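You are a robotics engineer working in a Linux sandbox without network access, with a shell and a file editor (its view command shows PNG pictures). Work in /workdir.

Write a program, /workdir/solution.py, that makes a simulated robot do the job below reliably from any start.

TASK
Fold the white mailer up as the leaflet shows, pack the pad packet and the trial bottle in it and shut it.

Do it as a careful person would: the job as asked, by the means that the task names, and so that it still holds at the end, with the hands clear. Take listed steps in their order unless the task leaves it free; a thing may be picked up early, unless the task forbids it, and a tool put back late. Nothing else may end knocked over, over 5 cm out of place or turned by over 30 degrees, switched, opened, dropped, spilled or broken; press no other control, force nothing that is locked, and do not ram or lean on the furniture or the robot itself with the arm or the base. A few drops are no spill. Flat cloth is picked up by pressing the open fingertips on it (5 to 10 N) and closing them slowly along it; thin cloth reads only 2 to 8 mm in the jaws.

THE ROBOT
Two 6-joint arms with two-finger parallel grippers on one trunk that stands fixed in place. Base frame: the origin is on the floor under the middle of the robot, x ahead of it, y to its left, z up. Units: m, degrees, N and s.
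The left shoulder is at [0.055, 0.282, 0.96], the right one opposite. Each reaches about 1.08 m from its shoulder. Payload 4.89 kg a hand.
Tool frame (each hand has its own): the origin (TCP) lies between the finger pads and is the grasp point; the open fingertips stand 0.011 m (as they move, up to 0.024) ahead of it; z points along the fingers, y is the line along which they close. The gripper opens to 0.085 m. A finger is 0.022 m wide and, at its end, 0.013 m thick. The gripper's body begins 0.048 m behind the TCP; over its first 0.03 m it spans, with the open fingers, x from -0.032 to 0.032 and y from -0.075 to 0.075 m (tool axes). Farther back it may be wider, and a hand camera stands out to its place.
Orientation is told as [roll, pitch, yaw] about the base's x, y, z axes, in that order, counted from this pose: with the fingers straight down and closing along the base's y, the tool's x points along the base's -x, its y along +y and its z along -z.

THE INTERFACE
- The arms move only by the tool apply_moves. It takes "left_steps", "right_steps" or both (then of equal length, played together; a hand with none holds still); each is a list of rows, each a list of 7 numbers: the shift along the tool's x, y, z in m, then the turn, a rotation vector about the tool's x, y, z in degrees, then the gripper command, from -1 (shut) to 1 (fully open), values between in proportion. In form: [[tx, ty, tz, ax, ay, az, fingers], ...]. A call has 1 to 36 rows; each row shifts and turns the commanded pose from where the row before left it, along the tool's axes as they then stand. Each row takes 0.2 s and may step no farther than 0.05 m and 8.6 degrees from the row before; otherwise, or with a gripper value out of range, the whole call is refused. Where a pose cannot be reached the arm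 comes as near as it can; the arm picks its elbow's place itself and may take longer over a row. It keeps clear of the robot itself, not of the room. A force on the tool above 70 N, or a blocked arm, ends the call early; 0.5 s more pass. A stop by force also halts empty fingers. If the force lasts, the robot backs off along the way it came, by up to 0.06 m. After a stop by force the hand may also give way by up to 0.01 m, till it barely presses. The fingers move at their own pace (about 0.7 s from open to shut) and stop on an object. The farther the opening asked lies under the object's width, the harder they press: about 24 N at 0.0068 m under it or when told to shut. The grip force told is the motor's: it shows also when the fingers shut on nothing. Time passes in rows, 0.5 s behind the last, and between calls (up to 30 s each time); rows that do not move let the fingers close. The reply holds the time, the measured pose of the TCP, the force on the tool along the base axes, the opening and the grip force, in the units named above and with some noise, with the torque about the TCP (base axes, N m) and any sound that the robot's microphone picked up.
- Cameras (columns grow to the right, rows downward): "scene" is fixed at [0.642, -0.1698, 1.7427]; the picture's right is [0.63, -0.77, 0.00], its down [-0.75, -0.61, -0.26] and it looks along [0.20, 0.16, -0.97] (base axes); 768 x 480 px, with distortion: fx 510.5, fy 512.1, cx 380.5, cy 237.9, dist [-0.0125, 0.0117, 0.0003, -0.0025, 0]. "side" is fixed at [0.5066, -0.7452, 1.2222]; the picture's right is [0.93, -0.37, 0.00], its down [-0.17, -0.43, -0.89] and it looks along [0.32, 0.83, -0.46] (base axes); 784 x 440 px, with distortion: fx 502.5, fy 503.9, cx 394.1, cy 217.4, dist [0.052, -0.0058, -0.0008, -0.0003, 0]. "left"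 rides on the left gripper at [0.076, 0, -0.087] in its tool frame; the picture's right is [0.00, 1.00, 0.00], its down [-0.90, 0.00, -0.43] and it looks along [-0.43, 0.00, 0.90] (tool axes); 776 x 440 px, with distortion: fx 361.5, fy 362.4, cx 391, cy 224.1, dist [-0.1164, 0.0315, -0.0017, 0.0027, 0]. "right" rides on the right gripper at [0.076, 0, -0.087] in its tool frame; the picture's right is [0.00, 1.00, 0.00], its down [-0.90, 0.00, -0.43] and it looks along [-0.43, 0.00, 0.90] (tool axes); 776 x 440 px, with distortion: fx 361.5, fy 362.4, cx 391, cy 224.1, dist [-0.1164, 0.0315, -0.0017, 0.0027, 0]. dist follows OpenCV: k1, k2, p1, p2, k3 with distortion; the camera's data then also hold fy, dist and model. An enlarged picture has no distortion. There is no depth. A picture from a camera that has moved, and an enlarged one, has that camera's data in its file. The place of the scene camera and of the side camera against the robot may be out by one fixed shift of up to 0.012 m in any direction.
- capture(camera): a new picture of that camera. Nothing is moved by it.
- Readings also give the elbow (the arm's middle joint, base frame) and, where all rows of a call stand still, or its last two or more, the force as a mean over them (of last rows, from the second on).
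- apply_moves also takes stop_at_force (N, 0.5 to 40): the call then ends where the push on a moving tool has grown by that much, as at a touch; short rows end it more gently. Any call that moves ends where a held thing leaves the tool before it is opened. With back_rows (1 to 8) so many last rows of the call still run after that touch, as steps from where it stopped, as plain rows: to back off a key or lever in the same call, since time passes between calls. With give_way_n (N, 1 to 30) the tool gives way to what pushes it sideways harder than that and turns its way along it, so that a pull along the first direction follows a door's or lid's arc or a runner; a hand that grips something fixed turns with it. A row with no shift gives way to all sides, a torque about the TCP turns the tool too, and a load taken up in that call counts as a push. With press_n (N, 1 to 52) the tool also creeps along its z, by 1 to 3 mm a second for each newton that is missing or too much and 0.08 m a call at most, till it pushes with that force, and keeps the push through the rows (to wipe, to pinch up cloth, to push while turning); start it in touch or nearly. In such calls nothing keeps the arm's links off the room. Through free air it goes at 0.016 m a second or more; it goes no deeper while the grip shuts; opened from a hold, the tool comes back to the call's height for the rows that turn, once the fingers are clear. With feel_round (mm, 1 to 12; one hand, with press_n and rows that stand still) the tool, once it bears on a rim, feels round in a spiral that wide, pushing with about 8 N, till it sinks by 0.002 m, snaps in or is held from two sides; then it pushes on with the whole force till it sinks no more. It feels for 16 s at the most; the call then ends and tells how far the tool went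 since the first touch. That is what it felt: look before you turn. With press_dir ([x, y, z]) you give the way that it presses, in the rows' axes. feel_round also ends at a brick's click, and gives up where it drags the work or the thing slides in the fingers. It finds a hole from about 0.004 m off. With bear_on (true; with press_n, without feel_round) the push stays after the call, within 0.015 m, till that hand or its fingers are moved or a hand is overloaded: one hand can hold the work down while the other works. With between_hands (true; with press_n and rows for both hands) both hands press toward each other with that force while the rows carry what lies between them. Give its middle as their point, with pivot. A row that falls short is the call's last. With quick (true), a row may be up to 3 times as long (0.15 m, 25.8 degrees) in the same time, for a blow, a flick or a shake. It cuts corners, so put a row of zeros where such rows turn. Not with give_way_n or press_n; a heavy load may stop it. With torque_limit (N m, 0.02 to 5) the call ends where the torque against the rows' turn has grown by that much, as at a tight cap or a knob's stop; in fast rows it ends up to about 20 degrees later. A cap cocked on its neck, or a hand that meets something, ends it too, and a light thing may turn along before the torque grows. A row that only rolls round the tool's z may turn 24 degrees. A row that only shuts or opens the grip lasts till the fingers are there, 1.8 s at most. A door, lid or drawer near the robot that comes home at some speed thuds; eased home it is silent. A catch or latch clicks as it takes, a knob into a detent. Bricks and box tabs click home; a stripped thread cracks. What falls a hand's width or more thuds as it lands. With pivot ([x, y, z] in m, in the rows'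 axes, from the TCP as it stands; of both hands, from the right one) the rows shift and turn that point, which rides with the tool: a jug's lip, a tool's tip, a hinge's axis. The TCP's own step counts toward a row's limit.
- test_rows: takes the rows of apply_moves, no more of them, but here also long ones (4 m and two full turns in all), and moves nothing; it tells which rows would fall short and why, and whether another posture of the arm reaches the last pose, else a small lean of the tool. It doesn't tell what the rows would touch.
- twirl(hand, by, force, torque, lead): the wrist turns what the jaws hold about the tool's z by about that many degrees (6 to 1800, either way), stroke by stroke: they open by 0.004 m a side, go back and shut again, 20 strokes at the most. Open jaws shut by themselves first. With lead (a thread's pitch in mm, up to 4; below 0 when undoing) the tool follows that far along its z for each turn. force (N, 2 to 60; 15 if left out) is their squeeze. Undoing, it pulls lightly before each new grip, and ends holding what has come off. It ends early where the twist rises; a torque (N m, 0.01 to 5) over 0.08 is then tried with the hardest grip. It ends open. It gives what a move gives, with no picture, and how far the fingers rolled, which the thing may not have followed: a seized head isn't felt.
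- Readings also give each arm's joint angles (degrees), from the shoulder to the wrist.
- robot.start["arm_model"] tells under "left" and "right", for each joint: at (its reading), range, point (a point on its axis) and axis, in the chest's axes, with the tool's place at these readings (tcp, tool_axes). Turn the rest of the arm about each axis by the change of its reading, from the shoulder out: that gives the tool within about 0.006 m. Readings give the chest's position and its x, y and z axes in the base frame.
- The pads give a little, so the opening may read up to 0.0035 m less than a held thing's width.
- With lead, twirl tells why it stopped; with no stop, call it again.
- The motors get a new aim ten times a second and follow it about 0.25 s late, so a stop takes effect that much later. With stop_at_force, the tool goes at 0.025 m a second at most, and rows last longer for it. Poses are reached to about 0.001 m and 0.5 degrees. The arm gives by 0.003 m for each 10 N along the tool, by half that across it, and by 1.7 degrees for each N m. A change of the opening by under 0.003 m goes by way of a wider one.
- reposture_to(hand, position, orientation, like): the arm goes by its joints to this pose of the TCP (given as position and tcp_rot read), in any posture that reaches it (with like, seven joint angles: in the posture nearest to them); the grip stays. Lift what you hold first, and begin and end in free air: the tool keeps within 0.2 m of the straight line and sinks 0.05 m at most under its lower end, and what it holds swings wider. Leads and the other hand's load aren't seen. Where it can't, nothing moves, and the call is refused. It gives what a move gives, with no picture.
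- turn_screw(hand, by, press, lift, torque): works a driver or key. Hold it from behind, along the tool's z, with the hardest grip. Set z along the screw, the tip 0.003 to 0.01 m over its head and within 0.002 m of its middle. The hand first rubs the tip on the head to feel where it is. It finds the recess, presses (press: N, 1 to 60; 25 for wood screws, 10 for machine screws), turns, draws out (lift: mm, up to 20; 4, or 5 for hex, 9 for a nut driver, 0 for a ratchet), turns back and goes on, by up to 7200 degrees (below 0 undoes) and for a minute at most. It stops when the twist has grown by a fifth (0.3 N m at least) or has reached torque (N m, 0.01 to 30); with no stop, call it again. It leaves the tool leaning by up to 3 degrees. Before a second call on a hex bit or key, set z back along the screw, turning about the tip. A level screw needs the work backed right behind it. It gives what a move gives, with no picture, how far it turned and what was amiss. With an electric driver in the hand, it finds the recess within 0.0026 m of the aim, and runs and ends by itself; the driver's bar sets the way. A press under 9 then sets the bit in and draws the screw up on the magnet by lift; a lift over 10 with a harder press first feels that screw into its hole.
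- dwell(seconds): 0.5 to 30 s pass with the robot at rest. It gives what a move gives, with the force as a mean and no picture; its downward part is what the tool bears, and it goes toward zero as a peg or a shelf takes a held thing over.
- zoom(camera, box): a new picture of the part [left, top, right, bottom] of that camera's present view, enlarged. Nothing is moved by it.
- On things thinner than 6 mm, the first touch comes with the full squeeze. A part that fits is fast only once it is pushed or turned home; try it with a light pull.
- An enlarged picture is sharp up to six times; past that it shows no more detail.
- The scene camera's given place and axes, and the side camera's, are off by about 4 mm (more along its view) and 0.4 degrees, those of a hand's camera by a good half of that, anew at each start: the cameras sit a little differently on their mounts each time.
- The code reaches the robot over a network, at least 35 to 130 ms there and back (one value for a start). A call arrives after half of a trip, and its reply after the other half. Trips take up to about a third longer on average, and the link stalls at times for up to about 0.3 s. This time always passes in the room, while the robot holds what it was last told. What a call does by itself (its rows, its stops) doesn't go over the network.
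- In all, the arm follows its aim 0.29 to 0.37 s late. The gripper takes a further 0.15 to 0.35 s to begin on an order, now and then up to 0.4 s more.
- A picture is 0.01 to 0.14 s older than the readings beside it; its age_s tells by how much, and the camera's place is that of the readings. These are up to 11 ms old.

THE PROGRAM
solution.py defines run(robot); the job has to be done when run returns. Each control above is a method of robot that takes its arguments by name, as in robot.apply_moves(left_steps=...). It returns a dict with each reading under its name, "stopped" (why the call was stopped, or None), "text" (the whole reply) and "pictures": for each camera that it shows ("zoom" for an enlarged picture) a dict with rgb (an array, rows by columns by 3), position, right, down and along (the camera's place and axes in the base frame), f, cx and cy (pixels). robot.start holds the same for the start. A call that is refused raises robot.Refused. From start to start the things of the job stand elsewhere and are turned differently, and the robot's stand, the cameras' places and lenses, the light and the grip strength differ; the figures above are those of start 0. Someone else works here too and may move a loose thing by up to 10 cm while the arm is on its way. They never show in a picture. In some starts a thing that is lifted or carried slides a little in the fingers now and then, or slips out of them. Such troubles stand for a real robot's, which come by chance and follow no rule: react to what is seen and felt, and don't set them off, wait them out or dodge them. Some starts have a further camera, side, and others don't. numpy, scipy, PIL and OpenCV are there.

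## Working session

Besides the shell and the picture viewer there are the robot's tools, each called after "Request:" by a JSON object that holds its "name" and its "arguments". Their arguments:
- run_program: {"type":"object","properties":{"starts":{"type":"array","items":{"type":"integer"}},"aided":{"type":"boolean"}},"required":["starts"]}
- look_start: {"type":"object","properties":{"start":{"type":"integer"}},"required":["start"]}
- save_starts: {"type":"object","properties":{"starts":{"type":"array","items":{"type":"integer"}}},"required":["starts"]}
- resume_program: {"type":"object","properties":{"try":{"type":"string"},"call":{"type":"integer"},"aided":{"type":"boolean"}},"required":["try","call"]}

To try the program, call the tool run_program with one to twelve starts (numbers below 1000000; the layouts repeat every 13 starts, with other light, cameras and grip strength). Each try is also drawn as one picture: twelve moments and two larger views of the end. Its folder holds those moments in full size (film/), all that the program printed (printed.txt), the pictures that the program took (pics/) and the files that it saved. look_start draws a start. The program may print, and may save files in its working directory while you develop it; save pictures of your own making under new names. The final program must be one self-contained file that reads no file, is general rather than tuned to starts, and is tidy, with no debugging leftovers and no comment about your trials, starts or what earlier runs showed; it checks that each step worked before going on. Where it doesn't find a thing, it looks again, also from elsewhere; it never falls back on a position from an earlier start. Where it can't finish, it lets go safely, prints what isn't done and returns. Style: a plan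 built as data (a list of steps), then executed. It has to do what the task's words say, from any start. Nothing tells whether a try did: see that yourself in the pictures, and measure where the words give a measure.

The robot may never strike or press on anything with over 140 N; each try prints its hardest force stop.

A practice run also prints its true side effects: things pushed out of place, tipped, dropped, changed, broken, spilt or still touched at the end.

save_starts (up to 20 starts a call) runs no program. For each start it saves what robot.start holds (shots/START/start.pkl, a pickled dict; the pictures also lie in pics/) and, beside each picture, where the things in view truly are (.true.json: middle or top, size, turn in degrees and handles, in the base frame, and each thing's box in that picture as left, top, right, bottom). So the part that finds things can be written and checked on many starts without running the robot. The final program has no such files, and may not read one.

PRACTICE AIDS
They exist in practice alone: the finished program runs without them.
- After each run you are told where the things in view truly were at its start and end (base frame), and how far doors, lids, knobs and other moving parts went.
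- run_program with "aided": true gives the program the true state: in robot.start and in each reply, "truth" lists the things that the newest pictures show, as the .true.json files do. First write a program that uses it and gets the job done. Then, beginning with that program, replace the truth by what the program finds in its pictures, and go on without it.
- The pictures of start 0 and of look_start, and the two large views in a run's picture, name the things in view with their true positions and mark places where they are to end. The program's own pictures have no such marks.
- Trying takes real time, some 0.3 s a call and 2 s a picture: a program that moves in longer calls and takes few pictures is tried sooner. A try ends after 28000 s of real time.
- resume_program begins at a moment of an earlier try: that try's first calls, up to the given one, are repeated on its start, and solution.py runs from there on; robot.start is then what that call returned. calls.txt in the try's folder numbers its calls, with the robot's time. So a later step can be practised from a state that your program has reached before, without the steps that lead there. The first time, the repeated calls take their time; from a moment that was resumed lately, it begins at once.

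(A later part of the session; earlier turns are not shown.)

```bash
cd /workdir && grep -E "SLIP|found|FAILED" runs/090_start*/log.txt; ./mk.sh final; cmp solution.py work.py && wc solution.py && cat src/a_base.py src/b_vision.py src/d_align.py src/e_poses.py
```

```text
runs/090_start18/log.txt:   SLIP (10, 0)
runs/090_start18/log.txt:   found 0 71 37 [729.6  -1.9 740.1] -90
runs/090_start19/log.txt:   SLIP (10, 2)
runs/090_start19/log.txt:   found 0 71 45 [682.2   1.6 739.9] -89
runs/090_start23/log.txt:   SLIP (9, 6)
runs/090_start23/log.txt:   found 0 73 32 [780.8   0.4 739.9] -89
 1650  9395 80456 solution.py
"""Fold a mailer from its flat blank, pack two things in it and shut it.

Lengths are in mm and angles in degrees. Moves at the mailer are given in its own
frame: u to its right, v from the front wall toward the lid, z up from the table.
"""
import re
from collections import namedtuple
from contextlib import suppress
from itertools import chain

import cv2
import numpy as np
from scipy.spatial.transform import Rotation

SIDE = {"left": -1, "right": 1}
OTHER = {"left": "right", "right": "left"}
UP = np.array([0.0, 0.0, 1.0])


class Trouble(Exception):
    """A step did not come out as it should."""


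class Stopped(Trouble):
    """A force has ended a move that was to run free."""


class Slipped(Trouble):
    """The front wall has got away from the hand that held it."""


# ---------------------------------------------------------------- geometry

def vec(*values):
    return np.array(values, float)


def cos(angle):
    return np.cos(np.radians(angle))


def sin(angle):
    return np.sin(np.radians(angle))


def unit(vector):
    return np.asarray(vector, float) / np.linalg.norm(vector)


def turn(axis, angle):
    return Rotation.from_rotvec(unit(axis) * np.radians(angle)).as_matrix()


def wrap(angle):
    return (angle + 180) % 360 - 180


def span(first, last, step):
    """Evenly spaced values from first to last, at most step apart."""
    return np.linspace(first, last, int(np.ceil(abs(last - first) / step)) + 1)


def fingertip_lead(width):
    """How far the fingertips stand ahead of the TCP; the fingers swing on links."""
    return np.sqrt(57.5 ** 2 - (width / 2 - 5.7) ** 2) - 33


class Pose(namedtuple("Pose", "point axes width")):
    """A hand's TCP, its tool axes (columns) and its opening."""

    def moved(self, shift):
        return self._replace(point=self.point + shift)

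    def raised(self, height):
        return self.moved(UP * height)

    def backed(self, distance):
        return self.moved(-self.axes[:, 2] * distance)

    def opened(self, width):
        return self._replace(width=width)

    def swung(self, pivot, rotation):
        return Pose(pivot + rotation @ (self.point - pivot), rotation @ self.axes, self.width)


class Frame:
    """A frame placed in the base frame; it lies level until it is swung."""

    def __init__(self, x, y, z, yaw):
        self.origin, self.yaw, self.axes = vec(x, y, z), yaw, turn(UP, yaw)

    def swung(self, pivot, rotation):
        frame = Frame(*(pivot + rotation @ (self.origin - pivot)), self.yaw)
        frame.axes = rotation @ self.axes
        return frame

    def point(self, local):
        return self.origin + np.asarray(local, float) @ self.axes.T

    def local(self, point):
        return (point - self.origin) @ self.axes

    def way(self, *local):
        return self.axes @ vec(*local)

    def carried(self, pose, place):
        """Where a pose comes to lie when this frame is taken to another place."""
        return Pose(place.point(self.local(pose.point)), place.axes @ self.axes.T @ pose.axes, pose.width)

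    def pose(self, tip, along=(0, 0, -1), camera=(0, -1, 0), width=0, offset=(0, 0, 0)):
        """The pose with the fingertips' middle (plus offset, in tool axes) at tip."""
        z = unit(along)
        y = unit(np.cross(z, camera))
        axes = self.axes @ np.column_stack([np.cross(y, z), y, z])
        return Pose(self.point(tip) - axes @ (UP * fingertip_lead(width) + offset), axes, width)


# ---------------------------------------------------------------- the mailer

CARD = 1.5
HALF_WIDTH, HALF_DEPTH, WALL_HEIGHT, LID_DEPTH = 85.5, 53.5, 63.9, 104.8
FRONT_HALF, LID_HALF = 83.4, 77.5
BALANCE_POINT = vec(0, 56, 0)
GOODS = {"pad packet": (80, 55), "trial bottle": (95, 46)}
GOODS_HEIGHT = 20
GRIP_HEIGHT, GRIP_OFFSET = 10.5, 14

Panel = namedtuple("Panel", "parent hinge axis outline")


def oblong(u0, u1, v0, v1):
    return [(u0, v0), (u1, v0), (u1, v1), (u0, v1)]


def arc(u, v, radius, first, last):
    return [(u + radius * cos(a), v + radius * sin(a)) for a in span(first, last, 22.5)]


def blank_panels():
    """The panels of the flat blank, each after the one it hangs on."""
    ear = [(83.4, 55), (129, 55), (133, 59), (133, 100), (108, 113.7), (83.4, 115.5)]
    wing = [(77.5, 120), (88, 121.5), (98, 126), (108, 133), (121, 147), (133.3, 163),
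            (133.3, 197.5), (77.5, 217)]
    inner = [(154.8, 51.5), (216.5, 48.2), (216.5, 38), (217.9, 37.9), (217.9, 19.1), (216.5, 19)]
    front = [(83.4, -117.2), (83.4, -53.5), (-83.4, -53.5), (-83.4, -117.2)] + arc(0, -117.2, 10.5, 180, 0)
    flap = [(-73.3, 222.2), (73.3, 222.2)] + arc(51.3, 258.5, 22, 0, 90) + arc(-51.3, 258.5, 22, 90, 180)
    panels = {
        "base": Panel(None, None, None, oblong(-85.5, 85.5, -53.5, 53.5)),
        "front wall": Panel("base", (0, -53.5, 0), (-1, 0, 0), front),
        "back wall": Panel("base", (0, 53.5, 0), (1, 0, 0), oblong(-83.4, 83.4, 53.5, 117.4)),
        "lid": Panel("back wall", (0, 117.4, 0), (1, 0, 0), oblong(-77.5, 77.5, 117.4, 222.2)),
        "flap": Panel("lid", (0, 222.2, 0), (1, 0, 0), flap),
    }
    for side, s in SIDE.items():
        for name, parent, outline in (
                ("front ear", "front wall", [(u, -v) for u, v in ear]),
                ("back ear", "back wall", ear),
                ("wing", "lid", wing),
                ("outer wall", "base", oblong(85.5, 149.9, -54.3, 54.3)),
                ("wall top", f"{side} outer wall", oblong(149.9, 154.8, -52, 52)),
                ("inner wall", f"{side} wall top", inner + [(u, -v) for u, v in inner[::-1]])):
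            panels[f"{side} {name}"] = Panel(
                parent, (s * outline[0][0], 0, 0), (0, -s, 0), [(s * u, v) for u, v in outline])
    return panels


def rim_of(outline, spacing=4):
    """Points along an outline, and the outward normal at each."""
    corners = np.array([(u, v, 0.0) for u, v in outline])
    if cv2.contourArea(corners[:, :2].astype(np.float32), True) < 0:
        corners = corners[::-1]
    points, normals = [], []
    for a, b in zip(corners, np.roll(corners, -1, 0)):
        count = int(np.ceil(np.linalg.norm(b - a) / spacing))
        points += [a + (b - a) * (i + 0.5) / count for i in range(count)]
        normals += [unit(np.cross(b - a, UP))] * count
    return np.array(points), np.array(normals)


PANELS = blank_panels()
RIMS = {name: rim_of(panel.outline) for name, panel in PANELS.items()}


def frame_of(state):
    return Frame(state["x"], state["y"], state["z"], state["yaw"])


def shift_between(a, b):
    """How far a side wall's crease lies apart in two states, at most."""
    creases = [(-HALF_WIDTH, 0, 0), (HALF_WIDTH, 0, 0)]
    return np.linalg.norm(frame_of(a).point(creases) - frame_of(b).point(creases), axis=1).max()


def place_panels(state):
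    """Each panel's (rotation, shift) for a state: the mailer's place and its hinge angles.
    With a roll, the back wall lies on the table and the base stands up from it by that angle."""
    frame = frame_of(state)
    if "roll" in state:
        frame = frame.swung(frame.point((0, HALF_DEPTH, CARD / 2)), turn(frame.way(-1, 0, 0), state["roll"]))
        state = {**state, "back wall": state["roll"]}
    placed = {"base": (frame.axes, frame.point(UP * CARD / 2))}
    for name, panel in PANELS.items():
        if panel.parent:
            axes, shift = placed[panel.parent]
            if state.get(name):
                fold = turn(panel.axis, state[name])
                axes, shift = axes @ fold, shift + axes @ (panel.hinge - fold @ panel.hinge)
            placed[name] = axes, shift
    return placed


# ---------------------------------------------------------------- seeing

TABLE_GUESS = 740
MAP_CORNER, MAP_CELL, MAP_SHAPE = vec(300, -760), 2, (520, 760)


class Picture:
    """A camera picture, with maps of what looks like the table and what like paper."""

    def __init__(self, camera, data):
        self.camera, self.data = camera, data
        self.place = np.array(data["position"]) * 1000
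        self.axes = np.array([data["right"], data["down"], data["along"]], float)
        rgb = cv2.GaussianBlur(np.asarray(data["rgb"], np.float32), (0, 0), 0.7)
        warmth = np.log((rgb[..., 0] + 2) / (rgb[..., 2] + 2))
        self.coolness = cv2.GaussianBlur(-warmth, (0, 0), 1)
        warmest = np.percentile(warmth[rgb[..., 0] > 50], 92)
        brown = np.clip((warmth - warmest + 0.5) / 0.3, 0, 1) * (rgb[..., 2] < 245)
        table = np.median(rgb[(brown > 0.9) & (rgb[..., 0] > 35)], 0)
        red, self.light = rgb[..., 0] / table[0], rgb[..., 2] / table[2]
        self.brown = (brown * (red > 0.26)).astype(np.float32)
        self.paper = (1 - self.brown) * np.clip((self.light - 1) / 0.6, 0, 1)
        self.backdrop = np.maximum(red > 0.45, brown * (red > 0.11)).astype(np.float32)

    def project(self, points, state):
        """Pixels of base-frame points; the state holds each camera's mounting error."""
        error = vec(*(state.get((self.camera, i), 0) for i in range(6)))
        local = (points - self.place) @ self.axes.T - error[:3]
        local = local - np.cross(np.radians(error[3:]), local)
        depth = np.maximum(local[..., 2], 1)
        x, y = np.clip(local[..., 0] / depth, -2, 2), np.clip(local[..., 1] / depth, -2, 2)
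        k1, k2, p1, p2, k3 = self.data.get("dist", np.zeros(5))
        r = x * x + y * y
        bend = 1 + r * (k1 + r * (k2 + r * k3))
        x, y = (x * bend + 2 * p1 * x * y + p2 * (r + 2 * x * x),
                y * bend + p1 * (r + 2 * y * y) + 2 * p2 * x * y)
        return np.stack([self.data["cx"] + self.data["f"] * x,
                         self.data["cy"] + self.data.get("fy", self.data["f"]) * y], -1)

    def scale(self, points):
        """Pixels per mm at these points."""
        return self.data["f"] / np.linalg.norm(points - self.place, axis=-1)

    def shows(self, pixels, margin=4):
        return ((pixels > margin) & (pixels < vec(*self.light.shape[::-1]) - 1 - margin)).all(-1)

    @staticmethod
    def sample(layer, pixels):
        grid = pixels.reshape(len(pixels), -1, 2).astype(np.float32)
        return cv2.remap(layer, grid, None, cv2.INTER_LINEAR).reshape(pixels.shape[:-1])

    def from_above(self, layer, height, state):
        """A layer laid out on a level map at that height; rows run along x, columns along y."""
        cells = MAP_CORNER + np.moveaxis(np.indices(MAP_SHAPE), 0, -1) * MAP_CELL
        return self.sample(layer, self.project(np.dstack([cells, np.full(MAP_SHAPE, height)]), state))

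    def find_steps(self, layer, pixels, normals, reach):
        """Along each normal, where the layer drops most steeply, and by how much."""
        offsets = np.arange(-np.ceil(reach) - 2, np.ceil(reach) + 2.1, 0.5)
        profile = self.sample(layer, pixels[:, None] + normals[:, None] * offsets[:, None])
        drop = profile[:, :-4] - profile[:, 4:]
        best = drop[:, 1:-1].argmax(1) + 1
        before, peak, after = (drop[np.arange(len(best)), best + i] for i in (-1, 0, 1))
        finer = np.clip((after - before) / np.maximum(4 * peak - 2 * before - 2 * after, 1e-6), -0.5, 0.5)
        return pixels + normals * (offsets[best + 2] + finer / 2)[:, None], peak


def rim_points(picture, placed):
    """The rims of all panels, on the faces that the camera sees, and their outward normals."""
    points, normals = [], []
    for name, (axes, shift) in placed.items():
        face = axes[:, 2] * np.sign((picture.place - shift) @ axes[:, 2]) * CARD / 2
        points.append(RIMS[name][0] @ axes.T + shift + face)
        normals.append(RIMS[name][1] @ axes.T)
    return np.concatenate(points), np.concatenate(normals)


RIM_OWNER = np.concatenate([[name] * len(RIMS[name][0]) for name in PANELS])


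def fill_panels(shape, pixels):
    """A mask of the panels, given the pixel of each rim point."""
    mask = np.zeros(shape, np.float32)
    for name in PANELS:
        cv2.fillPoly(mask, [np.round(pixels[RIM_OWNER == name] * 8).astype(np.int32)], 1, shift=3)
    return mask


def silhouette(picture, state):
    return fill_panels(picture.light.shape, picture.project(rim_points(picture, place_panels(state))[0], state))


def match_outline(picture, state, reach):
    """Pair the mailer's expected silhouette with paper edges within reach (mm).

    Gives the rim points' indices, the edges' pixels and normals, and which of them were found.
    """
    points, outward = rim_points(picture, place_panels(state))
    pixels = picture.project(points, state)
    tangent = np.concatenate([np.gradient(pixels[RIM_OWNER == name], axis=0) for name in PANELS])
    normals = tangent[:, ::-1] * (1, -1) / (np.linalg.norm(tangent, axis=1)[:, None] + 1e-9)
    normals *= np.sign(((picture.project(points + outward, state) - pixels) * normals).sum(1))[:, None]
    cover = fill_panels(picture.light.shape, pixels)
    index = np.flatnonzero(picture.shows(pixels, 8)
                           & (picture.sample(cover, pixels + 3 * normals) < 0.01)
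                           & (picture.sample(cover, pixels + 6 * normals) < 0.01)
                           & (picture.sample(cover, pixels - 3 * normals) > 0.99))
    if not len(index):
        return index, np.zeros((0, 2)), np.zeros((0, 2)), np.zeros(0, bool)
    pixels, normals = pixels[index], normals[index]
    reach = max(2, reach * np.median(picture.scale(points[index])))

    def beside(layer, edges, distance):
        return picture.sample(layer, edges + distance * normals)

    edges, drop = picture.find_steps(picture.light, pixels, normals, reach)
    lit = ((drop > 0.15) & (beside(picture.backdrop, edges, 4) > 0.8)
           & (beside(picture.brown, edges, -3) < 0.6) & (beside(picture.light, edges, -3) > 0.8))
    # Paper in shade is no lighter than the table, and differs from it only in hue.
    hues = picture.find_steps(picture.coolness, pixels, normals, reach)[0]
    shaded = ((beside(picture.coolness, hues, -4) - beside(picture.coolness, hues, 4) > 0.12)
              & (beside(picture.brown, hues, 5) > 0.8) & (abs(beside(picture.light, hues, -4) - 0.9) < 0.35))
    edges[shaded] = hues[shaded]
    return index, edges, normals, (lit | shaded) & picture.shows(edges)


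def fit_mailer(pictures, state, spread, reaches=(10, 5, 2.5, 1.5)):
    """Fit the state's entries named in spread (their expected errors) to the pictures.

    Gives the new state and the share of the expected silhouette that the pictures bear out.
    """
    prior, sigma = vec(*(state.get(key, 0) for key in spread)), vec(*spread.values())
    values = prior

    def misses(values):
        trial = {**state, **dict(zip(spread, values))}
        placed = place_panels(trial)
< truncated lines 357-358 >
...    ((picture.project(rim_points(picture, placed)[0][index], trial) - edges) * normals).sum(1)[found]
            for picture, (index, edges, normals, found) in zip(pictures, matches)])

    for reach in reaches:
        matches = [match_outline(picture, state, reach) for picture in pictures]
        soft = 0.3 + reach / 5
        for _ in range(3):
            miss = misses(values)
            slope = np.column_stack([misses(values + step) - miss for step in np.diag(sigma) * 0.01]) * 100
            weighted = slope.T / (1 + (miss / soft) ** 2)
            values = values - sigma * np.linalg.solve(
                weighted @ slope + np.eye(len(sigma)), weighted @ miss + (values - prior) / sigma)
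        state = {**state, **dict(zip(spread, values))}
    expected = sum(len(match[0]) for match in matches)
    return state, (abs(misses(values)) < 1.5).sum() / max(expected, 60)


def search_mailer(picture, state, yaws):
    """The place and the yaw at which the mailer's silhouette fits the paper in a picture best."""
    cell, radius, border = 2 * MAP_CELL, 70, 24
    evidence = np.pad(picture.from_above(picture.paper - picture.brown, state["z"], state)[::2, ::2], border)
    best = (-np.inf,)
    for yaw in yaws:
        trial = {**state, "yaw": yaw}
        middle = frame_of(trial).point(BALANCE_POINT)
        points = rim_points(picture, place_panels(trial))[0] - picture.place
        cast = picture.place + points * (middle[2] - picture.place[2]) / points[:, 2:]
        shape = fill_panels((2 * radius + 1,) * 2, (cast - middle)[:, 1::-1] / cell + radius)
        ring = cv2.dilate(shape, np.ones((11, 11))) - shape
        score = cv2.matchTemplate(evidence, shape / shape.sum() - ring / ring.sum(), cv2.TM_CCORR)
        spot = MAP_CORNER + (vec(*np.unravel_index(score.argmax(), score.shape)) + radius - border) * cell
        best = max(best, (score.max(), yaw, *(spot - middle[:2] + (state["x"], state["y"]))))
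    return {**state, "yaw": best[1], "x": best[2], "y": best[3]}


def paper_share(picture, state, angles, edge):
    """How much of the table (beyond x = edge) paper hides where panels would stick out at these hinge angles."""
    extra = silhouette(picture, {**state, **angles}) > cv2.dilate(silhouette(picture, state), np.ones((7, 7)))
    beyond = int((edge - MAP_CORNER[0]) / MAP_CELL) + 5
    paper, table = (picture.from_above(layer * extra, state["z"], state)[beyond:].sum()
                    for layer in (picture.paper, picture.brown))
    return paper / max(paper + table, 1)


def detail_inside(picture, state, hand):
    """How much fine detail shows in that hand's half of the open box. Its bare floor has next to none."""
    spots = [(SIDE[hand] * u, v, GOODS_HEIGHT) for u in span(12, 52, 2) for v in span(-32, 32, 2)]
    detail = abs(picture.light / cv2.GaussianBlur(picture.light + 1e-3, (0, 0), 4) - 1)
    return picture.sample(detail, picture.project(frame_of(state).point(spots), state)).mean()


def held_ends(picture, state, pose):
    """How far a held thing stands out from the fingers' middle, toward the hand's camera and away from it."""
    distances, ends = span(10, 80, 0.5), []
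    for way, height in ((1, 3), (-1, GOODS_HEIGHT - 3)):
        depth = fingertip_lead(pose.width) + GRIP_HEIGHT - height
        line = pose.point + np.array([(way * distance, 0, depth) for distance in distances]) @ pose.axes.T
        ends.append(distances[np.argmax(picture.sample(picture.brown, picture.project(line, state)) > 0.5)])
    return ends


def find_edge(pictures, state):
    """The table's front edge: its x at y = 0 and its slant. None if too little of it shows."""
    steps = 0
    for picture in pictures:
        behind, before = (cv2.blur(picture.from_above(layer, state["z"], state), (1, 5))
                          for layer in (picture.brown, 1 - picture.brown))
        steps = steps + np.roll(behind, -3, 0) * np.roll(before, 3, 0)
    best = (0,)
    for slant in span(-8, 8, 0.5):
        slope = np.tan(np.radians(slant))
        shear = np.array([[1, 0, 0], [slope, 1, slope * MAP_CORNER[1] / MAP_CELL]])
        lengths = cv2.warpAffine(steps, shear, MAP_SHAPE[::-1]).sum(1) * MAP_CELL
        best = max(best, (lengths.max(), MAP_CORNER[0] + lengths.argmax() * MAP_CELL, slant))
    return best[1:] if best[0] > 250 else None


def find_goods(picture, state):
    """The things to be packed that lie free on the table, by name, each as a frame with u along it."""
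    height = state["z"] + GOODS_HEIGHT / 2
    known = np.maximum(picture.brown, cv2.dilate(silhouette(picture, state), np.ones((5, 5))))
    table = picture.from_above(known, height, state)
    things = cv2.morphologyEx((table < 0.5).astype(np.uint8), cv2.MORPH_OPEN, np.ones((3, 3)))
    found = {}
    for contour in cv2.findContours(things, cv2.RETR_LIST, cv2.CHAIN_APPROX_NONE)[0]:
        cells = contour[:, 0, ::-1]
        if not 2500 < cv2.contourArea(contour) * MAP_CELL ** 2 < 9000 or cv2.contourArea(contour, True) > 0:
            continue
        points = np.column_stack([MAP_CORNER + cells * MAP_CELL, np.full(len(cells), height)])
        _, (a, b), yaw = cv2.minAreaRect(points[:, :2].astype(np.float32))
        frame = Frame(0, 0, state["z"], yaw if a > b else yaw + 90)
        bounds = np.percentile(frame.local(points), (3, 97), axis=0)
        sight = bounds - frame.local(picture.place)
        bounds += vec(1, -1)[:, None] * (abs(sight / sight[:, 2:]) * GOODS_HEIGHT * 0.35 - MAP_CELL / 2)
        middle, size = frame.point(bounds.mean(0)), (bounds[1] - bounds[0])[:2]
        misfit, name = min((np.linalg.norm(size - wanted), name) for name, wanted in GOODS.items())
        if misfit < found.get(name, (14,))[0]:
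            found[name] = misfit, Frame(*middle[:2], state["z"], frame.yaw)
    return {name: frame for name, (_, frame) in found.items()}


# ---------------------------------------------------------------- laying the blank ready

WORK_DEPTH = 64


def pressing_spots():
    """Points (u, v, 0) well inside the blank."""
    card = np.zeros((600, 600), np.uint8)
    for panel in PANELS.values():
        cv2.fillPoly(card, [np.round(np.array(panel.outline)[:, ::-1] + 300).astype(np.int32)], 1)
    room = cv2.distanceTransform(cv2.morphologyEx(card, cv2.MORPH_CLOSE, np.ones((3, 3))), cv2.DIST_L2, 5)
    return np.array([(u, v, 0) for u in range(-175, 176, 25) for v in range(-80, 246, 25)
                     if room[u + 300, v + 300] > 28])


def plan_drag(blank, spots, bench, obstacles, farthest):
    """Plan one drag of the blank toward the bench's frame, by a fingertip of each hand on one of the spots.

    Gives the two fingertips' paths as complex numbers in the bench's frame, or None.
    """
    def flat(points):
        local = bench.local(points)
        return local[..., 0] + 1j * local[..., 1]

    def reachable(hand, points):
        reach = reach_of(hand, bench.point(np.stack([points.real, points.imag, 0 * points.real], -1)))
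        return ((reach < farthest) & (points.imag > 25 - WORK_DEPTH)).all(0)

    middle = flat(blank.point(BALANCE_POINT))
    spots = flat(blank.point(spots)) - middle
    rim = flat(blank.point(np.concatenate([points[::4] for points, _ in RIMS.values()]))) - middle
    whole_turn, whole_shift = wrap(bench.yaw - blank.yaw), BALANCE_POINT[1] * 1j - middle
    turns = {np.clip(whole_turn, -limit, limit) for limit in (90, 75, 60, 45, 30, 15, 0)}
    choices = [(angle, whole_shift * share) for angle in turns for share in (1, 0.6, 0.3, 0)]
    for angle, shift in sorted(choices, key=lambda choice: -2 * abs(choice[0]) - abs(choice[1]))[:-1]:
        shares = np.linspace(0, 1, 2 + int(abs(angle) / 6 + abs(shift) / 25))[:, None]
        spin, place = np.exp(1j * np.radians(angle) * shares), middle + shift * shares
        swept, paths = place + spin * rim, place + spin * spots
        gaps = [abs(swept - flat(obstacle)).min(1) for obstacle in obstacles] + [490 - WORK_DEPTH - swept.imag.max(1)]
        if any(gap.min() < min(70, gap[0] - 1) for gap in gaps):
            continue
        left, right = paths[:, reachable("left", paths), None], paths[:, None, reachable("right", paths)]
        slant = abs(np.angle(right - left, deg=True)).max(0)
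        apart = abs(right - left)[0]
        cost = abs((left + right)[0] / 2 - middle) + abs(apart - 230) / 2 + slant
        cost[(slant > 48) | (apart < 200)] = np.inf
        if np.isfinite(cost).any():
            i, j = np.unravel_index(cost.argmin(), cost.shape)
            return left[:, i, 0], right[:, 0, j]
    return None


# ---------------------------------------------------------------- poses at the mailer

RIDGE = 6.5
LID_RESTING, LID_HALFWAY, LID_AJAR = 52, 45, 24
FLAP_UNDER = 118
CORNER = 56


def outward(hand):
    return SIDE[hand], 0, 0


def watch_pose(box, hand, v=0):
    """Above and beside the mailer, from where the hand's camera shows all of it."""
    return box.pose((SIDE[hand] * 185, v, 245), camera=outward(hand), width=FULL_OPENING)


def front_wall_pose(box, hand, roll=0, elevation=90, u=52):
    """Pinching the front wall, with the base rolled up about its back crease."""
    s = SIDE[hand]
    crease = vec(s * u, HALF_DEPTH * (1 - 2 * cos(roll)), CARD / 2 + 2 * HALF_DEPTH * sin(roll))
    wall = vec(0, -cos(elevation), sin(elevation))
    return box.pose(crease + 30 * wall, -wall * cos(20) - vec(s * sin(20), 0, 0), outward(hand))


def back_ear_pose(box, hand, angle):
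    """A fingertip low behind a back ear folded by angle, the hand leaning clear of the lid."""
    def by_angle(*values):
        return np.interp(angle, (0, 60, 100, 160), values)

    s, twist = SIDE[hand], by_angle(0, 25, 70, 90)
    ear, behind = vec(s * cos(angle), -sin(angle), 0), vec(s * sin(angle), cos(angle), 0)
    tip = (vec(s * FRONT_HALF, HALF_DEPTH, by_angle(16, 14, 10, 7))
           + by_angle(40, 38, 35, 33) * ear + by_angle(14, 14, 13, 12) * behind)
    along = -s * by_angle(0.85, 0.8, 0.45, 0.2), by_angle(0, 0.05, 0.25, 0.36), -1
    return box.pose(tip, along, (s * cos(twist), -sin(twist), 0))


def front_ear_pose(box, hand, angle):
    """A fingertip behind a front ear folded by angle, its leading corner near the ear's end."""
    s, lever = SIDE[hand], np.interp(angle, (0, 80), (50, 33))
    ear, behind = vec(s * cos(angle), sin(angle), 0), vec(s * sin(angle), -cos(angle), 0)
    room = CARD / 2 + 11 * abs(behind[1]) + 13 * abs(behind[0])
    return box.pose(vec(s * FRONT_HALF, -HALF_DEPTH, 22) + lever * ear + room * behind, (-s * 0.15, 0, -1))


def standing_lid_pose(box, hand, angle, u):
    """A fingertip behind the wing of a lid that stands in line with the back wall at angle."""
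    s = SIDE[hand]
    return box.pose((s * u, HALF_DEPTH + 125 * cos(angle) + 9, 125 * sin(angle)), (-s * 1.2, -0.1, -1), outward(hand))


def inner_finger_pose(box, hand, u, z, lean, width, v=-4, pitch=0):
    """At a side wall, by the tip of the finger nearer the middle; the hand leans outward."""
    s = SIDE[hand]
    across = vec(s * cos(lean), 0, -sin(lean))
    return box.pose(vec(s * u, v, z) + across * width / 2, (-s * sin(lean), pitch, -cos(lean)), width=width)


def outer_finger_pose(box, hand, z, lean, width):
    """At a side wall, with the outer finger's tip on the upright wall's face."""
    return inner_finger_pose(box, hand, 86.3 - width * cos(lean), z + width * sin(lean), lean, width)


def astride_pose(box, hand, u, z, lean):
    """At a side wall: the inner fingertip at u and z, the outer one keeping the wall upright."""
    return inner_finger_pose(box, hand, u, z, lean, (86.3 - u) / cos(lean))


def backing_pose(box, hand):
    """The back of a fingertip against the back wall, near its corner."""
    s = SIDE[hand]
    return box.pose((s * (CORNER + 6), HALF_DEPTH + 12.5, 51), (-s * 1.2, -0.24, -1), outward(hand))


class Lid:
    """The lid raised by angle from shut, on a back wall that is folded up by wall."""

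    def __init__(self, box, angle, wall):
        self.box, self.angle = box, angle
        self.hinge = vec(0, HALF_DEPTH + WALL_HEIGHT * cos(wall), CARD / 2 + WALL_HEIGHT * sin(wall))
        self.along, self.inward = vec(0, -cos(angle), sin(angle)), vec(0, -sin(angle), -cos(angle))

    def point(self, u, along, inward=0):
        return self.hinge + vec(u, 0, 0) + along * self.along + inward * self.inward

    def wing_pose(self, hand, fold, lever=38, along=64):
        """A fingertip on the outside of a wing folded by that angle."""
        s = SIDE[hand]
        wing = vec(s * cos(fold), 0, 0) + sin(fold) * self.inward
        outside = vec(s * sin(fold), 0, 0) - cos(fold) * self.inward
        room = CARD / 2 + np.interp(fold, (0, 45, 90, 130), (13, 7, 2, 5))
        tip = self.point(s * LID_HALF, along) + lever * wing + room * outside - 6 * UP
        return self.box.pose(tip, (-s * cos(20), 0, -sin(20)), UP)

    def pinch_pose(self, hand, width=5.5, u=56, along=55, gap=0):
        """The jaws round the lid's side, one pad at gap from its outer face."""
        side = vec(*outward(hand))
        across = sin(3) * side + cos(3) * self.inward
        fingers = cos(35) * (sin(3) * self.inward - cos(3) * side) - sin(35) * self.along
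        tip = self.point(SIDE[hand] * u, along, -CARD / 2 - gap) + across * width / 2
        return self.box.pose(tip, fingers, self.along, width)

    def flap_pose(self, hand, fold):
        """A fingertip's rounded corner on the outside of the flap folded by that angle."""
        slope, lean = self.angle - fold, np.interp(fold, (0, 40), (0, 30))
        flap, outside = vec(0, -cos(slope), sin(slope)), vec(0, sin(slope), cos(slope))
        tip = self.point(SIDE[hand] * 10, LID_DEPTH) + 30 * flap + (5 + CARD / 2) * outside
        return self.box.pose(tip, (0, sin(lean), -cos(lean)), offset=(np.interp(fold, (0, 40), (6, -6)), 0, -5))

    def press_point(self, hand):
        return self.point(-SIDE[hand] * CORNER, LID_DEPTH - 30, -CARD / 2)

    def ridge_pose(self, hand, fold):
        """The fingertips astride the crease between lid and flap, near its far corner, with the flap
        folded by that angle. The rear one stays off the lid where the hand would have to lean back."""
        u, slope, lever = -SIDE[hand] * CORNER, self.angle - fold, np.interp(fold, (90, FLAP_UNDER), (45, 31))
        flap, outside = vec(0, -cos(slope), sin(slope)), vec(0, sin(slope), cos(slope))
        front = self.point(u, LID_DEPTH) + lever * flap + CARD / 2 * outside
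        rear = self.press_point(hand)
        rear[2] = max(rear[2], front[2] + 10)
        return self.box.pose((front + rear) / 2, np.cross(rear - front, (1, 0, 0)), outward(hand),
                             np.linalg.norm(rear - front))

    def press_pose(self, hand, width=68):
        """The rear fingertip on the lid, the other one out in front of the box."""
        tip = self.press_point(hand) - vec(0, cos(28), sin(28)) * width / 2
        return self.box.pose(tip, (0, sin(28), -cos(28)), outward(hand), width)
```

```bash
cd /workdir && cp solution.py solution_v91.py && rm -rf src_v91 && cp -r src src_v91 && python3 -m pyflakes solution.py; grep -nE "open\(|truth|harness|import os|pickle" solution.py; md5sum solution.py
```

```text
7452bb9b008c6fb4d7bdc60493fcfbe4  solution.py
python3.13: No module named pyflakes
```

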